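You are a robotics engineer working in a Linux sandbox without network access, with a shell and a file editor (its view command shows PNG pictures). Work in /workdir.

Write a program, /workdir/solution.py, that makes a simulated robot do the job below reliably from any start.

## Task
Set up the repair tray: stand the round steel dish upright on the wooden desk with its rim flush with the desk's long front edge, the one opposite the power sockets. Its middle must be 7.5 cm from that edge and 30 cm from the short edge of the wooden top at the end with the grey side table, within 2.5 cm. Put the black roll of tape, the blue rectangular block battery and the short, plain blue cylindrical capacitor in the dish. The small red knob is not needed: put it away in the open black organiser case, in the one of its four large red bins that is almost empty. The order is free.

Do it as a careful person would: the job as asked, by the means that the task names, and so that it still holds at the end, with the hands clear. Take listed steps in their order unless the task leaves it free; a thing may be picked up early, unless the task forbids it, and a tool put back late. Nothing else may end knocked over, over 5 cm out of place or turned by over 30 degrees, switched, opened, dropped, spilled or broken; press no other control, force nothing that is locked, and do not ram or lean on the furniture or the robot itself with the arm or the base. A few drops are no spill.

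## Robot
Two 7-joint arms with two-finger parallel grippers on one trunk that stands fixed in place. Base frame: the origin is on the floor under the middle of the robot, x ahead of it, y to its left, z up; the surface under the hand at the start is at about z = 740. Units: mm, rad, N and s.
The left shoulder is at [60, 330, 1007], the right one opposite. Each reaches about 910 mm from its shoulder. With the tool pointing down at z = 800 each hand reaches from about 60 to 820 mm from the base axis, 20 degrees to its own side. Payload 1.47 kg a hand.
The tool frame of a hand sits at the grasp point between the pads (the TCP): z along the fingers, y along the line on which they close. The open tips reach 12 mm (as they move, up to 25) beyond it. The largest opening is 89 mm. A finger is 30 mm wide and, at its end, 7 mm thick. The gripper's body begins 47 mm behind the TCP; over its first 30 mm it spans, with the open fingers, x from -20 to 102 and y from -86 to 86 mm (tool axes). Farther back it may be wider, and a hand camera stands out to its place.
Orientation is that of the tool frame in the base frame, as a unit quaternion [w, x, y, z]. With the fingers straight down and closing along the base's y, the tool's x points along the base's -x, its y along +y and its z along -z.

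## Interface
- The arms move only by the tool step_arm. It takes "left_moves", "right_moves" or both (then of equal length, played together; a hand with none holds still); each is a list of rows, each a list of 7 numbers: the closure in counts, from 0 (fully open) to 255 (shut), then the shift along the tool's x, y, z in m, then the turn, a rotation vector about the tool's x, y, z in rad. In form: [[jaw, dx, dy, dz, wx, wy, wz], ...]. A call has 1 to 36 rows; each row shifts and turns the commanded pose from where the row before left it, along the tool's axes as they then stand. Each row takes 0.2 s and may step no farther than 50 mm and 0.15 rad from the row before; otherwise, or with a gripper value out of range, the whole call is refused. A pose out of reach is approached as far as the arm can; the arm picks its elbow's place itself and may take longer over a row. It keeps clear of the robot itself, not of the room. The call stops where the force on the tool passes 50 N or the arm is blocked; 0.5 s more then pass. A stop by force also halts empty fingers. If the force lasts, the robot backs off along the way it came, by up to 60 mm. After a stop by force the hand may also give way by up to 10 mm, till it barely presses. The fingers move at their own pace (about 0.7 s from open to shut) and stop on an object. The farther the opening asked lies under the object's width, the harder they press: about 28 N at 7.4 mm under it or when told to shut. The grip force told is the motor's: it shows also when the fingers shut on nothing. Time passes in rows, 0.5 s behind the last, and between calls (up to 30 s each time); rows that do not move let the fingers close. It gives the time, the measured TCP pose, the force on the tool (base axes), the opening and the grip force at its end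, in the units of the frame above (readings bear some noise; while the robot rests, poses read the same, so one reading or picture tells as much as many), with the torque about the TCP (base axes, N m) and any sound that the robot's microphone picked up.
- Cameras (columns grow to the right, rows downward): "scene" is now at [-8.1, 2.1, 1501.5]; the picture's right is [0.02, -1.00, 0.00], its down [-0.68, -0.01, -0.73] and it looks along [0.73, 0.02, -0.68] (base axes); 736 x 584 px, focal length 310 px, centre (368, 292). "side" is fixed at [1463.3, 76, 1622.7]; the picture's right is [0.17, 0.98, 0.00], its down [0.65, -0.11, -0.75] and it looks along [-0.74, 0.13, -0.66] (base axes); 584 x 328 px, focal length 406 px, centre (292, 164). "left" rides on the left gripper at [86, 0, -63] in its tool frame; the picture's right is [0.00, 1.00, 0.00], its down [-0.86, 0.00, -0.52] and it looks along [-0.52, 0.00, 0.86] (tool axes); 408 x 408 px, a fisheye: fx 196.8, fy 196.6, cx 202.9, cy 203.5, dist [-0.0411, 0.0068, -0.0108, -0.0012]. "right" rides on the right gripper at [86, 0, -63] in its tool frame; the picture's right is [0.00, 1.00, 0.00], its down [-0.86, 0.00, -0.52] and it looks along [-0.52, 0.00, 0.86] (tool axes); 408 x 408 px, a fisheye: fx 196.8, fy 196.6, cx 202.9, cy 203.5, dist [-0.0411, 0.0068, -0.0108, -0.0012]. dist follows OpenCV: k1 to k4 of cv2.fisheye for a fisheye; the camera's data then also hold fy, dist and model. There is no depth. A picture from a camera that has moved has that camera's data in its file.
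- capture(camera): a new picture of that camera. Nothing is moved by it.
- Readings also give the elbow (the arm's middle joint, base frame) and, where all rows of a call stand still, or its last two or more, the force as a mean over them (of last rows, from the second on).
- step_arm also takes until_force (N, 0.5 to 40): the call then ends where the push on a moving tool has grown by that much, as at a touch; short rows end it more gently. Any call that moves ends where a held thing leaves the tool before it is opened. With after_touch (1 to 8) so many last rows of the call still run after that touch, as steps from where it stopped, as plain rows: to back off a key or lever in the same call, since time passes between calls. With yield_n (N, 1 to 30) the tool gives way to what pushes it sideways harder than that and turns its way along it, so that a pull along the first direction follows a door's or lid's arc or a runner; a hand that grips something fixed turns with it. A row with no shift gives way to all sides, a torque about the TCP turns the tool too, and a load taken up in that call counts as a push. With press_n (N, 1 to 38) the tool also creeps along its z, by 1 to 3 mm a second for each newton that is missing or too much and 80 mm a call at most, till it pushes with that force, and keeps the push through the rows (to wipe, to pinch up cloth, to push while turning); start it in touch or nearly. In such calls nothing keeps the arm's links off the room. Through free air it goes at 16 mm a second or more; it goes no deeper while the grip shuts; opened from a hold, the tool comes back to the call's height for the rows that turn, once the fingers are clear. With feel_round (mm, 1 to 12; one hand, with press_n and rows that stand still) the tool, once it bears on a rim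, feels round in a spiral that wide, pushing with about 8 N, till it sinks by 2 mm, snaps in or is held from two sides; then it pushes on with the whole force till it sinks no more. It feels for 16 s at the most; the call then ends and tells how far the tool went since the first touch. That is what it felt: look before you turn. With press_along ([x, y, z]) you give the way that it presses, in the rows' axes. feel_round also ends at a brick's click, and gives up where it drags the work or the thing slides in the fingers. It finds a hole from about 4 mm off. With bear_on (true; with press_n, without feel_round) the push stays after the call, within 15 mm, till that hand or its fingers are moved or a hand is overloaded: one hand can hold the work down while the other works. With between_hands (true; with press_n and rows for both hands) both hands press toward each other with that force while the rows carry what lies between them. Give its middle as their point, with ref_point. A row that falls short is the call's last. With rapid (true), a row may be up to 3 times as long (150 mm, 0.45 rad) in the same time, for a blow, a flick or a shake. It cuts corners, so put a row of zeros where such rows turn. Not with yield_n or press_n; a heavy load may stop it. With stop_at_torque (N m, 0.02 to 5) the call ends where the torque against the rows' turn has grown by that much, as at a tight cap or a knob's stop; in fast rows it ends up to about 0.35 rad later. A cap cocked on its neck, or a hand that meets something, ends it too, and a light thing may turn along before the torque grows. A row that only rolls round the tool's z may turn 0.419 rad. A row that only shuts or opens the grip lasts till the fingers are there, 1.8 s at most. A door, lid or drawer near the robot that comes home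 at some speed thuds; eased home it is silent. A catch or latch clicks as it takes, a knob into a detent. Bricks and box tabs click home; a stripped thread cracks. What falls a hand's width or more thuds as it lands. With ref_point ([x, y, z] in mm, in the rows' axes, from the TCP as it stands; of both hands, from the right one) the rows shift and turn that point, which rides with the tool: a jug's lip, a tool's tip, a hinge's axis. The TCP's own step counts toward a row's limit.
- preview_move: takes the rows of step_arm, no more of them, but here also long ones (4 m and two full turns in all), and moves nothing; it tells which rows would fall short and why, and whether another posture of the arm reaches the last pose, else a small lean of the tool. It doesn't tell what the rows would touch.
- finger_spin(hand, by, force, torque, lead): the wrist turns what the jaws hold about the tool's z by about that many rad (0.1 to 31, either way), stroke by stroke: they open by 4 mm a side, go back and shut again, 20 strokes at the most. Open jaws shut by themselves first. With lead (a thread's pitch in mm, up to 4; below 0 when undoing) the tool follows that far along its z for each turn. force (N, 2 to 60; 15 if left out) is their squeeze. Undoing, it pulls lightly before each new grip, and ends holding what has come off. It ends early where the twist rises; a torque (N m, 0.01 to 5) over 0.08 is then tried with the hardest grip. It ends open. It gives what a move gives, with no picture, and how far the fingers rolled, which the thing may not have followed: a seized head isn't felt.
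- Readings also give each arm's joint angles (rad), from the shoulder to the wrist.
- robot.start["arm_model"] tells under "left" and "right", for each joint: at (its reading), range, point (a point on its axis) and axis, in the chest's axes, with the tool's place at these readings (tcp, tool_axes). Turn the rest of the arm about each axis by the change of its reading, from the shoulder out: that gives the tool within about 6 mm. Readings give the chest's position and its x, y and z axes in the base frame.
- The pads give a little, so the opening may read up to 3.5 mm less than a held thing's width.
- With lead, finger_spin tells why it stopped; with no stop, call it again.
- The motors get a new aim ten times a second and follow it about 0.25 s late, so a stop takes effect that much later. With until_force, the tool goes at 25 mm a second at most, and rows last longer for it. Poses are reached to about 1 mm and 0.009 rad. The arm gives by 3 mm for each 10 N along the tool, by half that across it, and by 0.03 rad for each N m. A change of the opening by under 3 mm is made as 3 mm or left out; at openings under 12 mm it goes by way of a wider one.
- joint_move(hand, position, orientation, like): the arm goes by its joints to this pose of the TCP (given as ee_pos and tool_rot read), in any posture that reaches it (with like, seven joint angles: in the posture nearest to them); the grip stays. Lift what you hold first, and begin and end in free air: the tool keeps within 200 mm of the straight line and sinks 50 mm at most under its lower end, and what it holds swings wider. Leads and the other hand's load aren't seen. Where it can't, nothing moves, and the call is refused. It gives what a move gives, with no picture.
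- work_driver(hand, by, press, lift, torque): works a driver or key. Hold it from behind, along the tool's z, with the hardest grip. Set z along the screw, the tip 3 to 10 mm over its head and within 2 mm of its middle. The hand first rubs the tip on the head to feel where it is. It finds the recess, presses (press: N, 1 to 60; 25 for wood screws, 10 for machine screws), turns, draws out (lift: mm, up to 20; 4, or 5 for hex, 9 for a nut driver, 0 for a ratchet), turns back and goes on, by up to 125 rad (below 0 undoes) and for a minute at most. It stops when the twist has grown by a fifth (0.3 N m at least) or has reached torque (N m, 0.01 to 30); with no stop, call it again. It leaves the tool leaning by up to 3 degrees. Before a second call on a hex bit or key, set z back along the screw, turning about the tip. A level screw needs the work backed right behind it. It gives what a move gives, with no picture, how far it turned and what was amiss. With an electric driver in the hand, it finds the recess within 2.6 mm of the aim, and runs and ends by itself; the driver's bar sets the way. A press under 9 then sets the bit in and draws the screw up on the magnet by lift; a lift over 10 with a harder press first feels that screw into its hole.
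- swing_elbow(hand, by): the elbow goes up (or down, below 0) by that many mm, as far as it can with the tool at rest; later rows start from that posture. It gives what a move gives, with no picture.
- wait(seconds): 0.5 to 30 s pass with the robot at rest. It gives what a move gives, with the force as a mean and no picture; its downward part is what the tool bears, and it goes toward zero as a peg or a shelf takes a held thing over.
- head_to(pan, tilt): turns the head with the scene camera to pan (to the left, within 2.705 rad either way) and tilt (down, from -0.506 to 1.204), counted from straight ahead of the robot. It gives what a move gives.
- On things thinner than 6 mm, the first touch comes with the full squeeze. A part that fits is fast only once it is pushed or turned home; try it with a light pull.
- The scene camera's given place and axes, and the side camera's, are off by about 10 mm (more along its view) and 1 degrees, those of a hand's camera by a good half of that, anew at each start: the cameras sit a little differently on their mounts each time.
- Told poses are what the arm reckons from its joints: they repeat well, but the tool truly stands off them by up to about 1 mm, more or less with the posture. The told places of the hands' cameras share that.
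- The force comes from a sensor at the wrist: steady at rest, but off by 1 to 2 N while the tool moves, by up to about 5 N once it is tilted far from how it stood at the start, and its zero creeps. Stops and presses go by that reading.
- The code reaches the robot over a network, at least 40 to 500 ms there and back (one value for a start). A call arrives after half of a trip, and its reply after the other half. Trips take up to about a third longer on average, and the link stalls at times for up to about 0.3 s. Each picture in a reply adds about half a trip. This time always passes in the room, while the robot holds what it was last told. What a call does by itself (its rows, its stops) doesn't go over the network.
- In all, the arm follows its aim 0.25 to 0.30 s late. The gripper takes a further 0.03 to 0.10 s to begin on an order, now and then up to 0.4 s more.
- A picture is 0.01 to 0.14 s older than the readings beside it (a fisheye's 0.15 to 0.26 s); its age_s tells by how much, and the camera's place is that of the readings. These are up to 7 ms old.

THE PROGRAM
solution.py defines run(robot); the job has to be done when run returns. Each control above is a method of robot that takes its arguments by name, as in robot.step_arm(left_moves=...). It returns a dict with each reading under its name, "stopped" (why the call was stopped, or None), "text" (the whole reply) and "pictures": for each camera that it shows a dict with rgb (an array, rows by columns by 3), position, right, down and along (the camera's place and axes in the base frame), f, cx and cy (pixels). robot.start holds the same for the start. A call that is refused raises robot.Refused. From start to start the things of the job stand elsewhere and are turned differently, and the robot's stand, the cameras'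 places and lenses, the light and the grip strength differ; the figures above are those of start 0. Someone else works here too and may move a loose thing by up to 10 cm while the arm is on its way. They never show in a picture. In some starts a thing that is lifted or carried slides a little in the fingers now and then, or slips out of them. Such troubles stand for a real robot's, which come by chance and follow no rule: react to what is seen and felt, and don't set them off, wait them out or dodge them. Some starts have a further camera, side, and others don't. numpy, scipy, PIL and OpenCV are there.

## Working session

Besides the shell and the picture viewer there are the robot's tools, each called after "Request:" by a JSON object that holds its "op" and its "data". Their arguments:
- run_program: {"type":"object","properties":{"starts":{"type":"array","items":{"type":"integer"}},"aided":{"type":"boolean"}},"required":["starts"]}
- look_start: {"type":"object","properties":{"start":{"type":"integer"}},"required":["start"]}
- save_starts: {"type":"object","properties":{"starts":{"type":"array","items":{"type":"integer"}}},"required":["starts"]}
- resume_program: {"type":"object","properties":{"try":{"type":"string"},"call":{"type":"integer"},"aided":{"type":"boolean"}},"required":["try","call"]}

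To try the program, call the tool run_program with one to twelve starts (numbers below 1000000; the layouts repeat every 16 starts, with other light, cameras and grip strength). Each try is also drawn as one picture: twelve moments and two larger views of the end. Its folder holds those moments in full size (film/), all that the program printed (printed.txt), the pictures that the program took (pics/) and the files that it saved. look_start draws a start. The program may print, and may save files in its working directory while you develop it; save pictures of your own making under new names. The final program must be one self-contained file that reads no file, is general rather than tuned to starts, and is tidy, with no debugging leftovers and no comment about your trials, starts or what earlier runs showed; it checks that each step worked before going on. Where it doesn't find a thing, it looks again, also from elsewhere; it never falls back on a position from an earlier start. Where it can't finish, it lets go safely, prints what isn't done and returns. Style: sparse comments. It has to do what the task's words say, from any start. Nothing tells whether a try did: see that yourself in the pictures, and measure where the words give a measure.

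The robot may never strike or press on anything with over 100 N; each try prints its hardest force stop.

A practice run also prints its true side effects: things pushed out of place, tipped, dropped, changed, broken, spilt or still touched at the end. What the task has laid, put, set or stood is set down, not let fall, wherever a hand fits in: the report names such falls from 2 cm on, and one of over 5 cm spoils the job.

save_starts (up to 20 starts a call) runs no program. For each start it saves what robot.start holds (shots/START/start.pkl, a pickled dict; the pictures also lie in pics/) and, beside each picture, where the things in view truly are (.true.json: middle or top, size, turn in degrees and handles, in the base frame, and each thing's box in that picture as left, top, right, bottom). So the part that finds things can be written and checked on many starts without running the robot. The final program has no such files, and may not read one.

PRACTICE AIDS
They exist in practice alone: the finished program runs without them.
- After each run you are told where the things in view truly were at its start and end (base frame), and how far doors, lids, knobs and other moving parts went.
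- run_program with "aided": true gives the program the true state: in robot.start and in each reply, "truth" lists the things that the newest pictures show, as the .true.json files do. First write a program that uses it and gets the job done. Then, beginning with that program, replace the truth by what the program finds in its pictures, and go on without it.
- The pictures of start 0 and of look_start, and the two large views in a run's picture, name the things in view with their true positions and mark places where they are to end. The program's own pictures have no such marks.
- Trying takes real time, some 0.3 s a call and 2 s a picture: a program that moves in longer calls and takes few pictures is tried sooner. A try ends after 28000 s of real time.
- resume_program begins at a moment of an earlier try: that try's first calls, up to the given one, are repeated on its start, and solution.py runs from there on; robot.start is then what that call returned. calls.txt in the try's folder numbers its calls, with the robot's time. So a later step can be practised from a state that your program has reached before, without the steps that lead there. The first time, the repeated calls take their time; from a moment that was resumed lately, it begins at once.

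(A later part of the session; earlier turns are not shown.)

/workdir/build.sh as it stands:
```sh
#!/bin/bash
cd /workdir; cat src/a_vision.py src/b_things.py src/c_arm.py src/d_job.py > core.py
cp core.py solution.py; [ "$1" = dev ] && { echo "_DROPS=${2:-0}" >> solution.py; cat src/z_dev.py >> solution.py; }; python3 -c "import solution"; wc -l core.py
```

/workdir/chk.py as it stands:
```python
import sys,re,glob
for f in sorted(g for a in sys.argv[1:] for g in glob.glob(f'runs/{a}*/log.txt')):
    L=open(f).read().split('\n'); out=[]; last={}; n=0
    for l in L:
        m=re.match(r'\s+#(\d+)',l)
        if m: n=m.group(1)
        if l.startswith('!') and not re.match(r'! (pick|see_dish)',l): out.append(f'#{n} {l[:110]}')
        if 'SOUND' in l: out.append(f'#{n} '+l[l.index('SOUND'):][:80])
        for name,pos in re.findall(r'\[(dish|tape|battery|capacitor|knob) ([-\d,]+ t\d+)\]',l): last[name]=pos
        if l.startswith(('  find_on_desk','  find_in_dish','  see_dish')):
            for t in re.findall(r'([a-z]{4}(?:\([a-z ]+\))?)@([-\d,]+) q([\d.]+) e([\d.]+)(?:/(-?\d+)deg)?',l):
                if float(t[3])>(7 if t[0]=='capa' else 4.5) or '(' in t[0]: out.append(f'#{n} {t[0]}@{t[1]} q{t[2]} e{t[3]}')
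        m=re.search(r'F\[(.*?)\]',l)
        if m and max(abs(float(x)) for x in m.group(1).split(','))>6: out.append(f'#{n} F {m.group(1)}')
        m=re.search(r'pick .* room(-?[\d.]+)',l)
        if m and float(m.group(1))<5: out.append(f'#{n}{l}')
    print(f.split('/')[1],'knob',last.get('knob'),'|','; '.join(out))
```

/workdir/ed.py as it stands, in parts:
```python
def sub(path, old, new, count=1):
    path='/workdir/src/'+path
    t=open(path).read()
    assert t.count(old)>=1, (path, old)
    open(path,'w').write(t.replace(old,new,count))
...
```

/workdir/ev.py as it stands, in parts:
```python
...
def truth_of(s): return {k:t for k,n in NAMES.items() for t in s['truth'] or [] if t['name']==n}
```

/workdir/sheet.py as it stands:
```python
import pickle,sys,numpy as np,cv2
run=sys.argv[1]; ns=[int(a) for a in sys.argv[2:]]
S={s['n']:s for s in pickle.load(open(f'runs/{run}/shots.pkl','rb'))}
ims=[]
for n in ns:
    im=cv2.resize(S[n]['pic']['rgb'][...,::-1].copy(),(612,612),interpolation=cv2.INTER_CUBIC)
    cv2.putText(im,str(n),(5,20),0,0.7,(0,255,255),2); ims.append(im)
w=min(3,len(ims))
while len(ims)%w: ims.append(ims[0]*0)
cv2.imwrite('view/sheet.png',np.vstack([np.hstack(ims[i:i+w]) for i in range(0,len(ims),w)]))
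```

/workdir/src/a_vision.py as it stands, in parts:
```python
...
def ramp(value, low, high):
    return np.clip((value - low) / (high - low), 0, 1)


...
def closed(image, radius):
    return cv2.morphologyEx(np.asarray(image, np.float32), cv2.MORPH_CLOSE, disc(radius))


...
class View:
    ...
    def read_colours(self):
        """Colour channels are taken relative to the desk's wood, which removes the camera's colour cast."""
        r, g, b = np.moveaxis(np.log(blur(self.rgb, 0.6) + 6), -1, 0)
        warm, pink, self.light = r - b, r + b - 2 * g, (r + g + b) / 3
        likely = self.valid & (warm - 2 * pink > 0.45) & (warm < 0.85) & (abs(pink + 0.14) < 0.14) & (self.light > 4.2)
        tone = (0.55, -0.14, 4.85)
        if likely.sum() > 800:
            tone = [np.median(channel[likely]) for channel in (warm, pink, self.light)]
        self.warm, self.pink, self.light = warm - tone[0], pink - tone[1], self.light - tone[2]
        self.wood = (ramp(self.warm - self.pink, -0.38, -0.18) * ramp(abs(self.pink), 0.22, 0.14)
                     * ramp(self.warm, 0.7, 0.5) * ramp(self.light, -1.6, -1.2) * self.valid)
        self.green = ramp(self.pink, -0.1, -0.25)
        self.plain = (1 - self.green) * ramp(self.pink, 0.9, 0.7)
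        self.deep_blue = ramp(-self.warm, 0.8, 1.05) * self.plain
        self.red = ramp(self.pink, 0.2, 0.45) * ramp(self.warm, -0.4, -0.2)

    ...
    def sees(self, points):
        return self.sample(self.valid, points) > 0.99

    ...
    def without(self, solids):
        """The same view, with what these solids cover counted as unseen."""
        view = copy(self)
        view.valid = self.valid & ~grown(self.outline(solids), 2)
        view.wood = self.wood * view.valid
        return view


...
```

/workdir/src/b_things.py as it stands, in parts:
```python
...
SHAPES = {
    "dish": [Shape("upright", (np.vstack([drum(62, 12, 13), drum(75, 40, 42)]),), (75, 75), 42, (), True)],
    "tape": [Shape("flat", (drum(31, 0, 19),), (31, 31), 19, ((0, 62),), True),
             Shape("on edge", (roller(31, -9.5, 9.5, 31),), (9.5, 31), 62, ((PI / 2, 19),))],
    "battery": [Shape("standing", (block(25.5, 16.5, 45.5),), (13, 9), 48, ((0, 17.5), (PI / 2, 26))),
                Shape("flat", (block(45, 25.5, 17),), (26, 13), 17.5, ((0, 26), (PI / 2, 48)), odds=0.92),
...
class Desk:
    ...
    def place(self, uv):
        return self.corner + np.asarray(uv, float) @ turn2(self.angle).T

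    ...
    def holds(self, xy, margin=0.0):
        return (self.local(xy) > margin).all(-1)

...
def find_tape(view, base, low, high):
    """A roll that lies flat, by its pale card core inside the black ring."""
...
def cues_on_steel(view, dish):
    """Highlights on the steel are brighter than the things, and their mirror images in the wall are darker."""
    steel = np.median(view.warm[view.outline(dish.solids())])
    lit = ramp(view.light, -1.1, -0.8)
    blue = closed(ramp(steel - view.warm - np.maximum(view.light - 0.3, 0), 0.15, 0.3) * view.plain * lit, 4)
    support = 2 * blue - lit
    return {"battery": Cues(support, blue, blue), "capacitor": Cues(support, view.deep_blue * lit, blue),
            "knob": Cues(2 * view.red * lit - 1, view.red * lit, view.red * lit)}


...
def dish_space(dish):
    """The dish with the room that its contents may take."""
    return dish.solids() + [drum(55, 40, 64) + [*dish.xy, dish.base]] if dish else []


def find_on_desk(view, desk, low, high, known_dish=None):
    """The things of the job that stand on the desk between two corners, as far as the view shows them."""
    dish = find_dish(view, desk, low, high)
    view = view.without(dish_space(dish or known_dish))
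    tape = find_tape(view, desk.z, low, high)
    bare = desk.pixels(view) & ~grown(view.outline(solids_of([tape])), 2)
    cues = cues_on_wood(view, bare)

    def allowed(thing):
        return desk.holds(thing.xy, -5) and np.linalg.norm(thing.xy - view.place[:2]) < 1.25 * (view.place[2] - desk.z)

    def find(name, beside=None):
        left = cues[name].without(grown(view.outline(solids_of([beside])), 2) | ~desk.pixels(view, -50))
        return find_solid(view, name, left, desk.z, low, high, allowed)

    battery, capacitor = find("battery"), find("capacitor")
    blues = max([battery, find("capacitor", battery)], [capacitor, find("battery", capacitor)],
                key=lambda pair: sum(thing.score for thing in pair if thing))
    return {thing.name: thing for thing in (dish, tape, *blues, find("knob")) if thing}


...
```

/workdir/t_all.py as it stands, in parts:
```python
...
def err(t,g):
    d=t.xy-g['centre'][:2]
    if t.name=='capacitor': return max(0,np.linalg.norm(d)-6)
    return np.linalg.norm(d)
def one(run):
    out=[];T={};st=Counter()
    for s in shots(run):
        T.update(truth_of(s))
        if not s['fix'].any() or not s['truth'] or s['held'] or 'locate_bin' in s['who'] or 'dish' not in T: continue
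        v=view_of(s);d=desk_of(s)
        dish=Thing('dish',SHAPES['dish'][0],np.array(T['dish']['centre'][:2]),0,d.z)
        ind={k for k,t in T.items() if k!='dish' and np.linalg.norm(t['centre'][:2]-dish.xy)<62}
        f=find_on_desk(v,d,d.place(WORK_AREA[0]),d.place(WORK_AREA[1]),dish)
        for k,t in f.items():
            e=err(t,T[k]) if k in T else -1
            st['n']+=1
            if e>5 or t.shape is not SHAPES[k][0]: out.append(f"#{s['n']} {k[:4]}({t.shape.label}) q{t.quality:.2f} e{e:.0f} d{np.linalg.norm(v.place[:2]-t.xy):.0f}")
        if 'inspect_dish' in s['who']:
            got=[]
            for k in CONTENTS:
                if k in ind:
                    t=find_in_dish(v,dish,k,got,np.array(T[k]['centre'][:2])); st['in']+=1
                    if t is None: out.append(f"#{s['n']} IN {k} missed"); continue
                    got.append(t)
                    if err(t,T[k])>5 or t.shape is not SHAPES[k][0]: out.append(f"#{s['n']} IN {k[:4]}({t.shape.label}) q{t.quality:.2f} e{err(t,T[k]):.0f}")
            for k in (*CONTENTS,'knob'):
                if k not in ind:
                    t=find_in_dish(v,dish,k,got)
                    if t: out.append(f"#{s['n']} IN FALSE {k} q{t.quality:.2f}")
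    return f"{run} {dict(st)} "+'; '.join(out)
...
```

Request:
{"op": "run_program", "data": {"starts": [16,17,18,19], "aided": true}}

```text
start 16: the program ran to its end; ended at 381 s after 229 calls; force stops 0; side effects: none; picture: runs/010_start16/film.png
truly, at the start (base frame, mm): steel parts dish middle [510.0, 350.0, 761.0], turned -90.0 degrees; electronics desk top [600.0, 620.0, 740.0], turned -90.0 degrees; insulating tape middle [547.0, 228.0, 749.0], turned -83.0 degrees; parts dish top [510.0, 350.0, 754.0], turned -90.0 degrees; block battery middle [411.0, 137.0, 764.0], turned -174.0 degrees; large capacitor middle [538.0, 77.0, 748.0], turned -98.0 degrees; spare knob middle [652.0, 64.0, 748.0], turned 22.0 degrees; front corner bin top [740.0, -261.0, 744.0], turned -90.0 degrees; red probe middle [628.0, 335.0, 745.0], turned -90.0 degrees; green rechargeable cell middle [646.0, 450.0, 748.0], turned -90.0 degrees; orange rechargeable cell middle [661.0, 450.0, 748.0], turned -90.0 degrees; black probe middle [670.0, 335.0, 745.0], turned -90.0 degrees; blue rechargeable cell middle [676.0, 450.0, 748.0], turned -90.0 degrees; cell tray middle [670.0, 450.0, 744.0], turned -90.0 degrees; push switch bin middle [720.0, -127.0, 765.0], turned -90.0 degrees; purple rechargeable cell middle [691.0, 450.0, 748.0], turned -90.0 degrees
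truly, at the end (base frame, mm): steel parts dish middle [426.0, 252.0, 761.0], turned -92.0 degrees; electronics desk top [600.0, 620.0, 740.0], turned -90.0 degrees; insulating tape middle [446.0, 243.0, 763.0], turned -89.0 degrees; parts dish top [426.0, 252.0, 754.0], turned -92.0 degrees; block battery middle [411.0, 204.0, 778.0], turned 134.0 degrees; large capacitor middle [371.0, 261.0, 762.0], turned -2.0 degrees; spare knob middle [731.0, -260.0, 753.0], turned -81.0 degrees; front corner bin top [740.0, -261.0, 744.0], turned -90.0 degrees; green rechargeable cell middle [646.0, 450.0, 748.0], turned -90.0 degrees; soldering iron middle [656.0, 686.0, 780.0], turned -90.0 degrees; orange rechargeable cell middle [661.0, 450.0, 748.0], turned -90.0 degrees; iron stand middle [655.0, 672.0, 763.0], turned -90.0 degrees; cell tray middle [670.0, 450.0, 744.0], turned -90.0 degrees; blue rechargeable cell middle [676.0, 450.0, 748.0], turned -90.0 degrees; purple rechargeable cell middle [691.0, 450.0, 748.0], turned -90.0 degrees; red probe middle [628.0, 335.0, 745.0], turned -90.0 degrees
truly, parts that move: meter dial turns from 0 (shut) to 270 (open) degrees: 0 at the start, 0 to 0 on the way, 0 at the end; switch plunger slides from 0 (shut) to 2 (open) mm: -0 at the start, -0 to -0 on the way, -0 at the end; front case latch turns from 0 (shut) to 178 (open) degrees: 178 at the start, 178 to 178 on the way, 178 at the end
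Trouble: the tape slipped out
Trouble: the capacitor slipped out
Trouble: the battery slipped out
Done; the dish is 3 mm from its place.

start 17: the program ran to its end; ended at 424 s after 252 calls; force stops 0; side effects: none; picture: runs/010_start17/film.png
truly, at the start (base frame, mm): steel parts dish middle [510.0, 350.0, 761.0], turned -90.0 degrees; electronics desk top [600.0, 620.0, 740.0], turned -90.0 degrees; insulating tape middle [481.0, 208.0, 749.0], turned 168.0 degrees; parts dish top [510.0, 350.0, 754.0], turned -90.0 degrees; block battery middle [547.0, 38.0, 764.0], turned 134.0 degrees; large capacitor middle [427.0, 93.0, 748.0], turned -36.0 degrees; spare knob middle [392.0, 18.0, 748.0], turned 68.0 degrees; red probe middle [628.0, 335.0, 745.0], turned -90.0 degrees; black probe middle [670.0, 335.0, 745.0], turned -90.0 degrees; green rechargeable cell middle [646.0, 450.0, 748.0], turned -90.0 degrees; orange rechargeable cell middle [661.0, 450.0, 748.0], turned -90.0 degrees; red test lead middle [640.0, 156.0, 746.0]; blue rechargeable cell middle [676.0, 450.0, 748.0], turned -90.0 degrees; cell tray middle [670.0, 450.0, 744.0], turned -90.0 degrees; black test lead middle [702.0, 222.0, 746.0]; purple rechargeable cell middle [691.0, 450.0, 748.0], turned -90.0 degrees
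truly, at the end (base frame, mm): steel parts dish middle [425.0, 249.0, 761.0], turned -90.0 degrees; electronics desk top [600.0, 620.0, 740.0], turned -90.0 degrees; insulating tape middle [406.0, 270.0, 763.0], turned 164.0 degrees; parts dish top [425.0, 249.0, 754.0], turned -90.0 degrees; block battery middle [451.0, 248.0, 763.0], turned -178.0 degrees; large capacitor middle [404.0, 229.0, 762.0], turned 59.0 degrees; spare knob middle [710.0, -200.0, 790.0], turned -30.0 degrees; green rechargeable cell middle [646.0, 450.0, 748.0], turned -90.0 degrees; soldering iron middle [656.0, 686.0, 780.0], turned -90.0 degrees; orange rechargeable cell middle [661.0, 450.0, 748.0], turned -90.0 degrees; iron stand middle [655.0, 672.0, 763.0], turned -90.0 degrees; cell tray middle [670.0, 450.0, 744.0], turned -90.0 degrees; blue rechargeable cell middle [676.0, 450.0, 748.0], turned -90.0 degrees; purple rechargeable cell middle [691.0, 450.0, 748.0], turned -90.0 degrees; red probe middle [628.0, 335.0, 745.0], turned -90.0 degrees; blinker kit board middle [720.0, 515.0, 746.0], turned -90.0 degrees
truly, parts that move: meter dial turns from 0 (shut) to 270 (open) degrees: 0 at the start, 0 to 0 on the way, 0 at the end; front case latch turns from 0 (shut) to 178 (open) degrees: 178 at the start, 178 to 178 on the way, 178 at the end; switch plunger slides from 0 (shut) to 2 (open) mm: -0 at the start, -0 to -0 on the way, -0 at the end
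Trouble: right arm: stopped in row 22 (right hand): the held thing left the tool; the commanded pose is now the measured one
Trouble: the tape slipped out
Trouble: left arm: stopped in row 5 (left hand): the held thing left the tool; the commanded pose is now the measured one
Trouble: the capacitor slipped out
Trouble: the battery slipped out
Not done: knob

start 18: the program ran to its end; ended at 358 s after 220 calls; force stops 0; side effects: none; picture: runs/010_start18/film.png
truly, at the start (base frame, mm): steel parts dish middle [410.0, 350.0, 761.0], turned -90.0 degrees; electronics desk top [500.0, 620.0, 740.0], turned -90.0 degrees; insulating tape middle [364.0, 90.0, 749.0], turned -12.0 degrees; parts dish top [410.0, 350.0, 754.0], turned -90.0 degrees; block battery middle [442.0, 108.0, 764.0], turned 65.0 degrees; large capacitor middle [485.0, 130.0, 748.0], turned -159.0 degrees; spare knob middle [288.0, 36.0, 748.0], turned -135.0 degrees; front corner bin top [640.0, -261.0, 744.0], turned -90.0 degrees; red probe middle [528.0, 335.0, 745.0], turned -90.0 degrees; black probe middle [570.0, 335.0, 745.0], turned -90.0 degrees; green rechargeable cell middle [546.0, 450.0, 748.0], turned -90.0 degrees; orange rechargeable cell middle [561.0, 450.0, 748.0], turned -90.0 degrees; blue rechargeable cell middle [576.0, 450.0, 748.0], turned -90.0 degrees; cell tray middle [570.0, 450.0, 744.0], turned -90.0 degrees; red test lead middle [540.0, 156.0, 746.0]; purple rechargeable cell middle [591.0, 450.0, 748.0], turned -90.0 degrees
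truly, at the end (base frame, mm): steel parts dish middle [326.0, 252.0, 761.0], turned -84.0 degrees; electronics desk top [500.0, 620.0, 740.0], turned -90.0 degrees; insulating tape middle [310.0, 260.0, 763.0], turned -14.0 degrees; parts dish top [326.0, 252.0, 754.0], turned -84.0 degrees; block battery middle [339.0, 215.0, 778.0], turned 113.0 degrees; large capacitor middle [370.0, 253.0, 762.0], turned -59.0 degrees; spare knob middle [632.0, -260.0, 753.0], turned 168.0 degrees; front corner bin top [640.0, -261.0, 744.0], turned -90.0 degrees; green rechargeable cell middle [546.0, 450.0, 748.0], turned -90.0 degrees; soldering iron middle [556.0, 686.0, 780.0], turned -90.0 degrees; orange rechargeable cell middle [561.0, 450.0, 748.0], turned -90.0 degrees; iron stand middle [555.0, 672.0, 763.0], turned -90.0 degrees; blue rechargeable cell middle [576.0, 450.0, 748.0], turned -90.0 degrees; cell tray middle [570.0, 450.0, 744.0], turned -90.0 degrees; purple rechargeable cell middle [591.0, 450.0, 748.0], turned -90.0 degrees; blinker kit board middle [620.0, 515.0, 746.0], turned -90.0 degrees
truly, parts that move: meter dial turns from 0 (shut) to 270 (open) degrees: 0 at the start, 0 to 0 on the way, 0 at the end; switch plunger slides from 0 (shut) to 2 (open) mm: -0 at the start, -0 to -0 on the way, -0 at the end
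Trouble: the tape slipped out
Trouble: the battery slipped out
Trouble: the capacitor slipped out
Done; the dish is 1 mm from its place.

start 19: the program ran to its end; ended at 455 s after 254 calls; force stops 0; side effects: none; picture: runs/010_start19/film.png
truly, at the start (base frame, mm): steel parts dish middle [510.0, 300.0, 761.0], turned -90.0 degrees; electronics desk top [600.0, 570.0, 740.0], turned -90.0 degrees; insulating tape middle [412.0, 53.0, 749.0], turned 175.0 degrees; parts dish top [510.0, 300.0, 754.0], turned -90.0 degrees; block battery middle [585.0, 148.0, 764.0], turned -4.0 degrees; large capacitor middle [540.0, 92.0, 748.0], turned -109.0 degrees; spare knob middle [386.0, -73.0, 748.0], turned -9.0 degrees; front corner bin top [740.0, -311.0, 744.0], turned -90.0 degrees; red probe middle [628.0, 285.0, 745.0], turned -90.0 degrees; push switch bin middle [720.0, -177.0, 765.0], turned -90.0 degrees; green rechargeable cell middle [646.0, 400.0, 748.0], turned -90.0 degrees; red test lead middle [640.0, 106.0, 746.0]; black probe middle [670.0, 285.0, 745.0], turned -90.0 degrees; orange rechargeable cell middle [661.0, 400.0, 748.0], turned -90.0 degrees; front case latch middle [767.0, -143.0, 765.0], turned to 178.0 degrees (shut 0.0, open 178.0); brass potentiometer bin middle [760.0, -177.0, 765.0], turned -90.0 degrees
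truly, at the end (base frame, mm): steel parts dish middle [427.0, 201.0, 761.0], turned -91.0 degrees; electronics desk top [600.0, 570.0, 740.0], turned -90.0 degrees; insulating tape middle [429.0, 170.0, 763.0], turned 178.0 degrees; parts dish top [427.0, 201.0, 754.0], turned -91.0 degrees; block battery middle [433.0, 234.0, 763.0], turned -105.0 degrees; large capacitor middle [476.0, 183.0, 773.0], turned -103.0 degrees; front corner bin top [740.0, -311.0, 744.0], turned -90.0 degrees; soldering iron middle [656.0, 636.0, 780.0], turned -90.0 degrees; iron stand middle [655.0, 622.0, 763.0], turned -90.0 degrees; green rechargeable cell middle [646.0, 400.0, 748.0], turned -90.0 degrees; orange rechargeable cell middle [661.0, 400.0, 748.0], turned -90.0 degrees; cell tray middle [670.0, 400.0, 744.0], turned -90.0 degrees; blue rechargeable cell middle [676.0, 400.0, 748.0], turned -90.0 degrees; purple rechargeable cell middle [691.0, 400.0, 748.0], turned -90.0 degrees
truly, parts that move: front case latch turns from 0 (shut) to 178 (open) degrees: 178 at the start, 178 to 178 on the way, 178 at the end; meter dial turns from 0 (shut) to 270 (open) degrees: 0 at the start, 0 to 0 on the way, 0 at the end; switch plunger slides from 0 (shut) to 2 (open) mm: -0 at the start, -0 to -0 on the way, -0 at the end
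Trouble: the tape slipped out
Trouble: the capacitor slipped out
Trouble: the battery slipped out
Not done: capacitor
```

```bash
cd /workdir && python chk.py 010 | cut -c1-1200; grep -n -B6 -A8 'left the tool' runs/010_start17/log.txt | grep -v 'pic$' | cut -c1-220 | head -60; grep -h '^>' runs/010_start1[6-9]/log.txt | grep -v survey | tr '\n' ' '
```

```text
010_start16 knob 731,-260,753 t1 | #58 !!DROP tape 4 6; #59 ! put_in_dish the tape slipped out; #105 !!DROP capacitor 6 11; #106 ! put_in_dish the capacitor slipped out; #111 capa(standing)@396,169,740 q0.54 e7.2; #147 !!DROP battery 5 8; #148 ! put_in_dish the battery slipped out
010_start17 knob 710,-200,790 t45 | #41 ! stow_knob right arm: stopped in row 22 (right hand): the held thing left the tool; the commanded pose is now; #62 tape@762,613,741 q0.74 e493.0; #77 !!DROP tape 3 8; #78 ! put_in_dish the tape slipped out; #98 tape@763,613,741 q0.74 e493.9; #114 ! put_in_dish left arm: stopped in row 5 (left hand): the held thing left the tool; the commanded pose is now ; #134 tape@762,613,741 q0.76 e493.3; #149 !!DROP capacitor 8 12; #150 ! put_in_dish the capacitor slipped out; #186 !!DROP battery 7 12; #187 ! put_in_dish the battery slipped out; #192 batt(flat)@521,192,741 q0.93 e1.4; #198 batt(flat)@521,193,741 q0.98 e1.8; #214 batt(flat)@536,350,755 q0.97 e0.6; #233 batt(flat)@536,350,755 q0.97 e0.7; #251 batt(flat)@451,249,755 q0.98 e0.6
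010_start18 knob 632,-260,753 t0 | #34 batt(on edge)@247,-46,740 q0.58 e248.6; #69 !!DROP tape 4 8; #70 ! put_in_dish the tape slipped out; #157 !!DROP battery 4 9; #158 ! put_in_dish the battery slipped out; #191  pick left capacitor w16 o30 room2.7; #191 !!DROP capacitor 6 8; #192 ! put_in_dish the capacitor slipped out
010_start19 knob 732,-309,753 t1 | #72 !!DROP tape 5 7; #73 ! put_in_dish the tape slipped out; #93 batt(flat)@575,136,740 q0.83 e16.1; #102 !!DROP capacitor 5 8; #103 ! put_in_dish the capacitor slipped out; #126 tape@764,569,740 q0.72 e520.3; #126 batt(flat)@574,136,740 q0.85 e16.1; #168 tape@763,568,740 q0.76 e605.1; #168 batt(flat)@574,137,740 q0.85 e15.5; #210 tape@763,569,740 q0.74 e520.4; #210 batt(flat)@574,137,740 q0.86 e15.6; #225 !!DROP battery 5 9; #226 ! put_in_dish the battery slipped out; #231 batt(flat)@523,154,740 q0.98 e3.7; #237 batt(flat)@524,153,740 q0.99 e3.2; #253 batt(flat)@434,236,754 q0.98 e2.2
35-  find_on_desk capa@422,88,741 q0.97 e1.1/0deg | knob@391,18,741 q0.96 e1.1
36-  #38 78.8s r 391,18,813 y0.81 o48.7 F[0.2, 0.6, 0.0] 
37-  #39 81.3s r 391,18,771 y0.81 o48.7 F[0.0, 0.3, 0.3] 
38-  #40 83.0s r 392,18,771 y0.81 o19.5 F[0.2, 0.3, 0.6] 
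39-  pick right knob w20 o48 room32.7
40:  #41 88.1s r 730,-260,835 y-0.00 o0.0 F[0.4, 0.4, -0.1] stopped in row 22 (right hand): the held thing left the tool; the commanded pose is now th [knob 710,-200,790 t45]
41:! stow_knob right arm: stopped in row 22 (right hand): the held thing left the tool; the commanded pose is now the measured one
42-> let_go []
43-  #42 89.6s r 730,-260,834 y-0.00 o16.0 F[0.0, 0.1, 0.1] 
44-  #43 91.5s r 729,-261,856 y-0.00 o16.0 F[0.2, 0.4, -0.3] 
45-> survey []
46-  #44 94.7s r 512,120,968 y0.00 o88.8 F[0.2, 0.7, 0.1] 
48-  find_on_desk dish@511,348,741 q0.91 e1.9 | tape@481,208,741 q0.81 e0.1 | batt@547,39,741 q0.89 e0.5/4deg | capa@423,88,741 q0.92 e0.8/1deg
49-  #47 98.5s r 434,10,888 y0.00 o88.8 F[0.8, -0.1, -0.2] 
--
120-  find_on_desk tape@471,214,741 q0.93 e0.3 | capa@422,87,741 q0.96 e1.4/0deg
121-  #111 197.4s l 472,213,819 y-1.15 o88.8 F[0.1, 0.2, -0.3] 
122-  #112 200.5s l 471,214,764 y-1.15 o88.8 F[0.0, 0.5, 0.0] 
123-  #113 202.2s l 471,214,764 y-1.15 o60.5 F[0.1, 0.3, 0.2] 
124-  pick left tape w62 o88.8 room19.9
125-  plan_in_dish ('-6,20', np.float64(-1.22))
126:  #114 204.3s l 484,273,821 y-1.18 o0.0 F[0.0, 0.0, -0.3] stopped in row 5 (left hand): the held thing left the tool; the commanded pose is now the  [tape 464,220,749 t180]
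127:! put_in_dish left arm: stopped in row 5 (left hand): the held thing left the tool; the commanded pose is now the measured one
128-> let_go []
129-  #115 205.8s l 484,274,821 y-1.17 o16.0 F[0.1, 0.1, -0.2] 
130-  #116 206.9s l 484,274,856 y-1.17 o16.0 F[0.2, 0.4, -0.6] 
131-> survey []
132-  #117 210.1s l 514,121,968 y-0.00 o88.8 F[0.2, 0.4, -0.5] 
134-  find_on_desk dish@511,348,741 q0.89 e2.4 | tape@464,220,741 q0.82 e0.5 | batt@546,38,741 q0.89 e0.7/3deg | capa@422,88,741 q0.92 e1.4/1deg
135-  #120 213.9s l 435,10,888 y0.00 o88.8 F[0.6, 0.6, 0.2] 
> stow_knob [] > put_in_dish ['tape'] > let_go [] > move_dish [] > put_in_dish ['capacitor'] > let_go [] > put_in_dish ['battery'] > let_go [] > shift_dish_from [] > move_dish [] > put_in_dish ['capacitor'] > move_dish [] > stow_knob [] > let_go [] > put_in_dish ['tape'] > let_go [] > put_in_dish ['tape'] > let_go [] > put_in_dish ['capacitor'] > let_go [] > put_in_dish ['capacitor'] > put_in_dish ['battery'] > let_go [] > put_in_dish ['battery'] > put_in_dish ['tape'] > move_dish [] > stow_knob [] > move_dish [] > put_in_dish ['tape'] > let_go [] > shift_dish_from [] > move_dish [] > put_in_dish ['tape'] > move_dish [] > put_in_dish ['battery'] > let_go [] > put_in_dish ['battery'] > put_in_dish ['capacitor'] > let_go [] > put_in_dish ['capacitor'] > stow_knob [] > move_dish [] > put_in_dish ['tape'] > let_go [] > put_in_dish ['capacitor'] > let_go [] > shift_dish_from [] > move_dish [] > move_dish [] > put_in_dish ['battery'] > let_go [] > put_in_dish ['battery'] 
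```

```bash
cd /workdir && sed -n '/DROP capacitor/,$p' runs/010_start19/log.txt | grep -n 'find_in_dish\|pic$' | sed -n 1,32p | tr '\n' ' '; python sheet.py 010_start19 126 132 135 138 93 111
```

```text
9:  #108 pic 12:  #111 pic 13:  find_in_dish tape@428,174,754 q0.87 e1.9 15:  #114 pic 18:  #117 pic 21:  #120 pic 24:  #123 pic 27:  #126 pic 30:  #129 pic 31:  find_in_dish None 33:  #132 pic 34:  find_in_dish None 36:  #135 pic 37:  find_in_dish None 41:  #138 pic 54:  #150 pic 57:  #153 pic 58:  find_in_dish tape@434,60,754 q0.85 e1.3 60:  #156 pic 63:  #159 pic 66:  #162 pic 69:  #165 pic 72:  #168 pic 75:  #171 pic 76:  find_in_dish None 78:  #174 pic 79:  find_in_dish None 81:  #177 pic 82:  find_in_dish None 85:  #180 pic 97:  #191 pic 100:  #194 pic 
```

View /workdir/view/sheet.png

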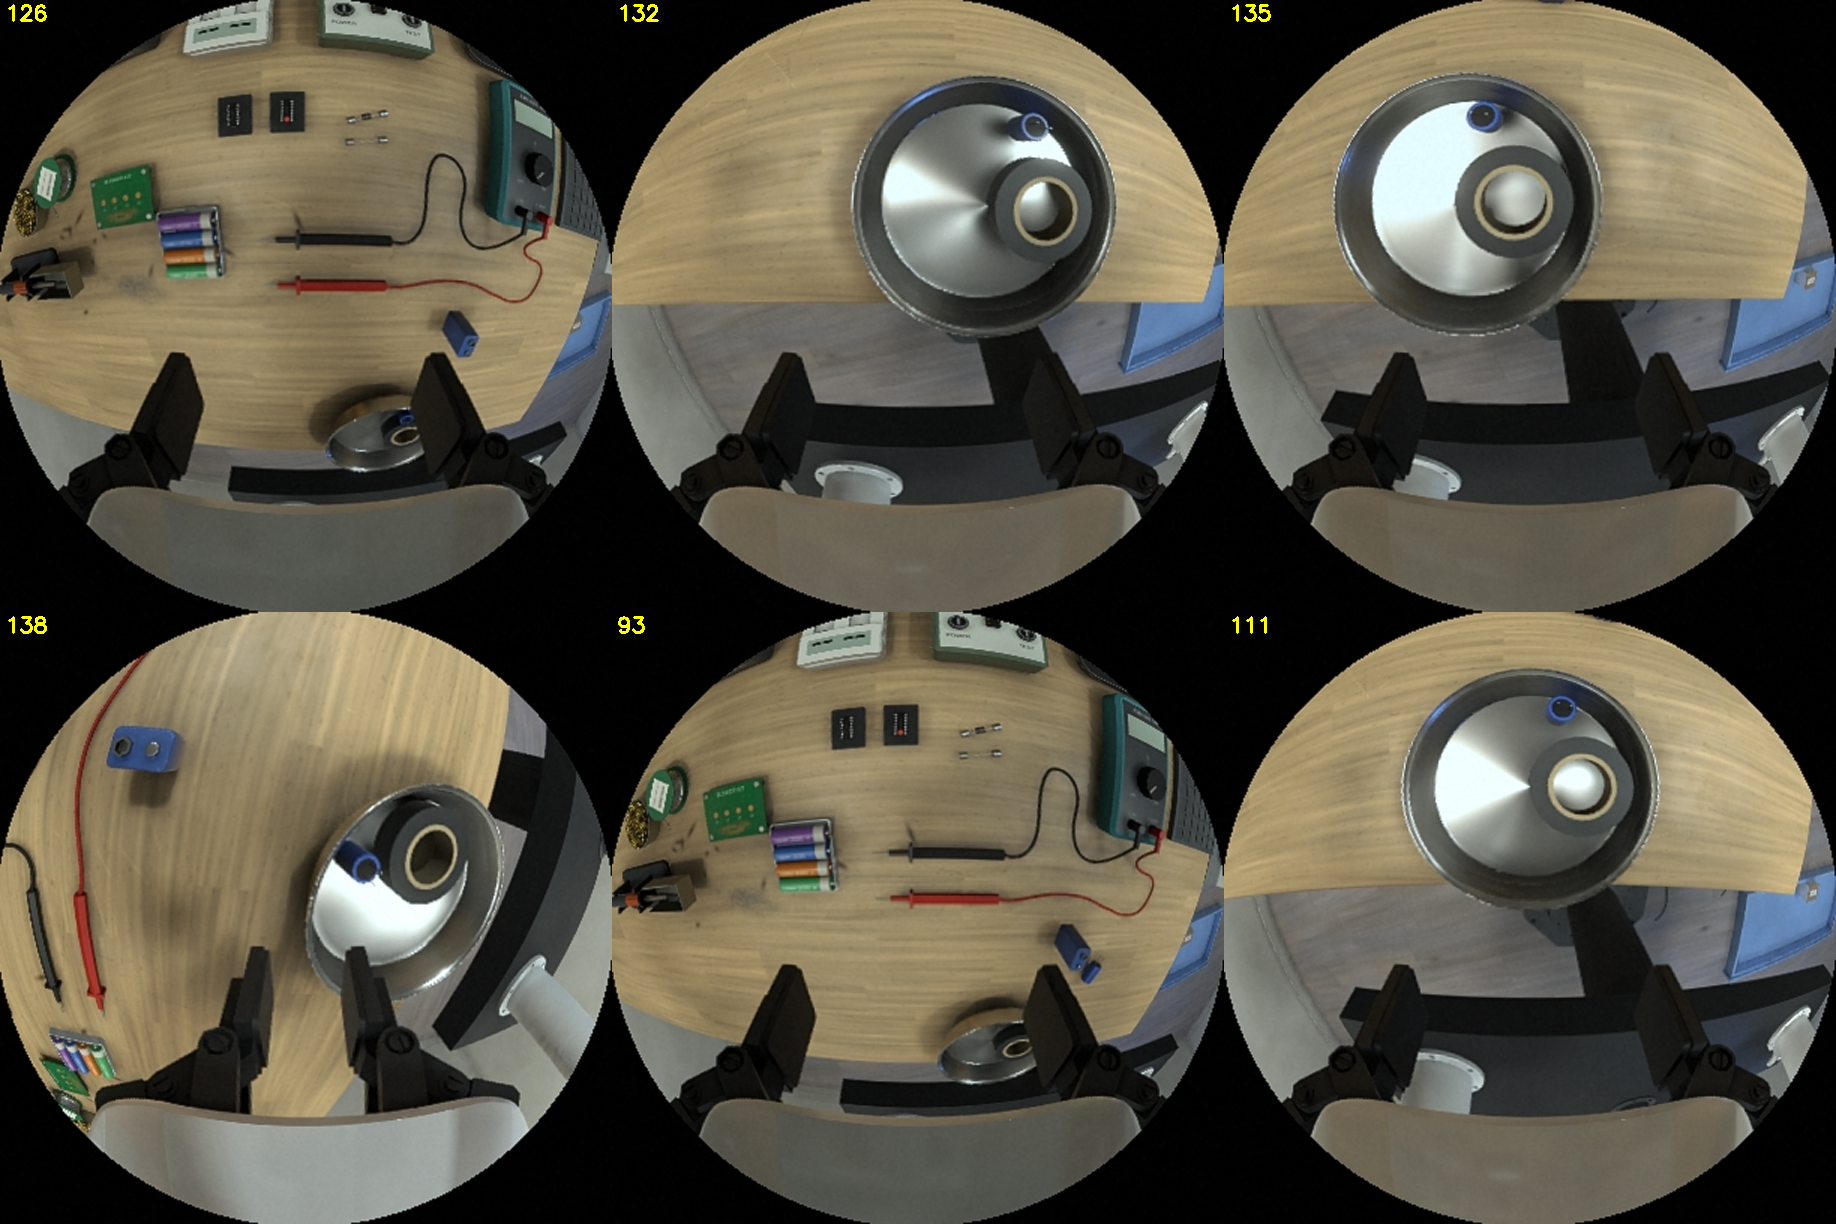

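```bash
cd /workdir && python - <<'EOF'
from ed import *
sub('a_vision.py','self.deep_blue = ramp(-self.warm, 0.8, 1.05) * self.plain','self.deep_blue = closed(ramp(-self.warm, 0.8, 1.05) * self.plain, 6)')
sub('b_things.py','* view.plain * lit, 4)','* view.plain * lit, 5)')
sub('b_things.py','''    tape = find_tape(view, desk.z, low, high)
    bare''','''
    def allowed(thing):
        return desk.holds(thing.xy, -5) and np.linalg.norm(thing.xy - view.place[:2]) < 1.2 * (view.place[2] - desk.z)

    tape = find_tape(view, desk.z, low, high)
    tape = tape if tape and allowed(tape) else None
    bare''')
sub('b_things.py','''    def allowed(thing):
        return desk.holds(thing.xy, -5) and np.linalg.norm(thing.xy - view.place[:2]) < 1.25 * (view.place[2] - desk.z)

''','')
t=open('t_all.py').read()
t=t.replace("        if 'inspect_dish' in s['who']:","""        vv=v.without(dish_space(dish))
        for k,g in truth_of(s).items():
            c=np.array(g['centre'])
            if k not in f and k not in ind and k!='dish' and d.holds(c[:2]) and np.linalg.norm(c[:2]-v.place[:2])<1.1*(v.place[2]-d.z) and vv.sees(np.array([c+[a,b,z] for a in(-25,25) for b in(-25,25) for z in (0,20)])).all():
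                out.append(f"#{s['n']} MISS {k[:4]}")
        for k,t in f.items():
            if t.quality<0.7 and k!='dish': out.append(f"#{s['n']} LOW {k[:4]} {t.quality:.2f}")
        if 'inspect_dish' in s['who'] or 'views_into_dish' in s['who']:""")
t=t.replace("if e>5 or t.shape is not SHAPES[k][0]:","if e>6 or wrong(t,T.get(k)):").replace("if err(t,T[k])>5 or t.shape is not SHAPES[k][0]:","if err(t,T[k])>6 or wrong(t,T[k]):")
t=t.replace("def one(run):","""def wrong(t,g):
    return g is None or (t.name!='dish' and abs(g['centre'][2]-t.base-t.shape.height/2)>3.5)
def one(run):""")
t=t.replace("        T.update(truth_of(s))\n","        T.update(truth_of(s))\n        if 'dish' in T and T['dish']['centre'][2]>763: continue\n")
open('t_all.py','w').write(t)
EOF
./build.sh dev 1; export OMP_NUM_THREADS=1; time python t_all.py 007 008 009 010
```

```text
1315 core.py
007_start0 {'n': 38, 'in': 7} #143 IN batt(standing) q0.82 e10
007_start1 {'n': 71, 'in': 15} #31 MISS batt; #36 MISS tape; #62 MISS batt; #66 MISS tape; #127 MISS batt; #133 LOW capa 0.68
007_start2 {'n': 40, 'in': 8} 
008_start3 {'n': 36, 'in': 6} #91 capa(standing) q0.74 e1 d135
008_start4 {'n': 32, 'in': 7} 
008_start5 {'n': 33, 'in': 7} #106 IN batt(standing) q0.89 e9; #125 IN batt(standing) q0.89 e9
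008_start6 {'n': 36, 'in': 6} 
008_start7 {'n': 34, 'in': 7} 
008_start8 {'n': 32, 'in': 6} #70 batt(on edge) q0.83 e14 d156
009_start10 {'n': 33, 'in': 7} 
009_start11 {'n': 33, 'in': 7} 
009_start12 {'n': 32, 'in': 7} 
009_start13 {'n': 30, 'in': 7} 
009_start14 {'n': 33, 'in': 7} 
009_start15 {'n': 36, 'in': 7} 
009_start9 {'n': 34, 'in': 7} #68 LOW capa 0.68
010_start16 {'n': 72, 'in': 18} #111 capa(standing) q0.54 e0 d206; #111 LOW batt 0.70; #111 LOW capa 0.54; #117 LOW batt 0.63; #138 capa(standing) q0.82 e2 d81; #144 LOW batt 0.61; #159 LOW capa 0.53
010_start17 {'n': 114, 'in': 10} #62 tape(flat) q0.74 e493 d268; #98 tape(flat) q0.74 e494 d269; #134 tape(flat) q0.76 e493 d266; #155 LOW capa 0.59
010_start18 {'n': 71, 'in': 10} #34 batt(on edge) q0.58 e248 d173; #34 LOW batt 0.58; #90 LOW capa 0.52
010_start19 {'n': 81, 'in': 30} #55 capa(lying) q0.51 e65 d151; #55 LOW capa 0.51; #93 batt(flat) q0.83 e16 d239; #93 capa(standing) q0.61 e9 d280; #93 LOW capa 0.61; #111 IN capacitor missed; #111 IN FALSE battery q0.69; #126 tape(flat) q0.72 e520 d267; #126 batt(flat) q0.85 e16 d238; #129 IN capacitor missed; #129 IN FALSE battery q0.70; #132 IN capacitor missed; #132 IN FALSE battery q0.55; #135 IN capacitor missed; #153 IN capacitor missed; #168 tape(flat) q0.76 e605 d267; #168 batt(flat) q0.85 e16 d237; #171 IN capacitor missed; #171 IN FALSE battery q0.67; #174 IN capacitor missed; #177 IN capacitor missed; #194 IN capacitor missed; #194 IN FALSE battery q0.69; #210 tape(flat) q0.74 e520 d270; #210 batt(flat) q0.86 e16 d237; #213 IN capacitor missed; #213 IN FALSE battery q0.69; #216 IN capacitor missed; #216 IN FALSE battery q0.53; #219 IN capacitor missed; #234 IN capacitor missed; #253 IN capacitor missed
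real	3m6.783s
user	5m29.741s
sys	0m14.752s
```

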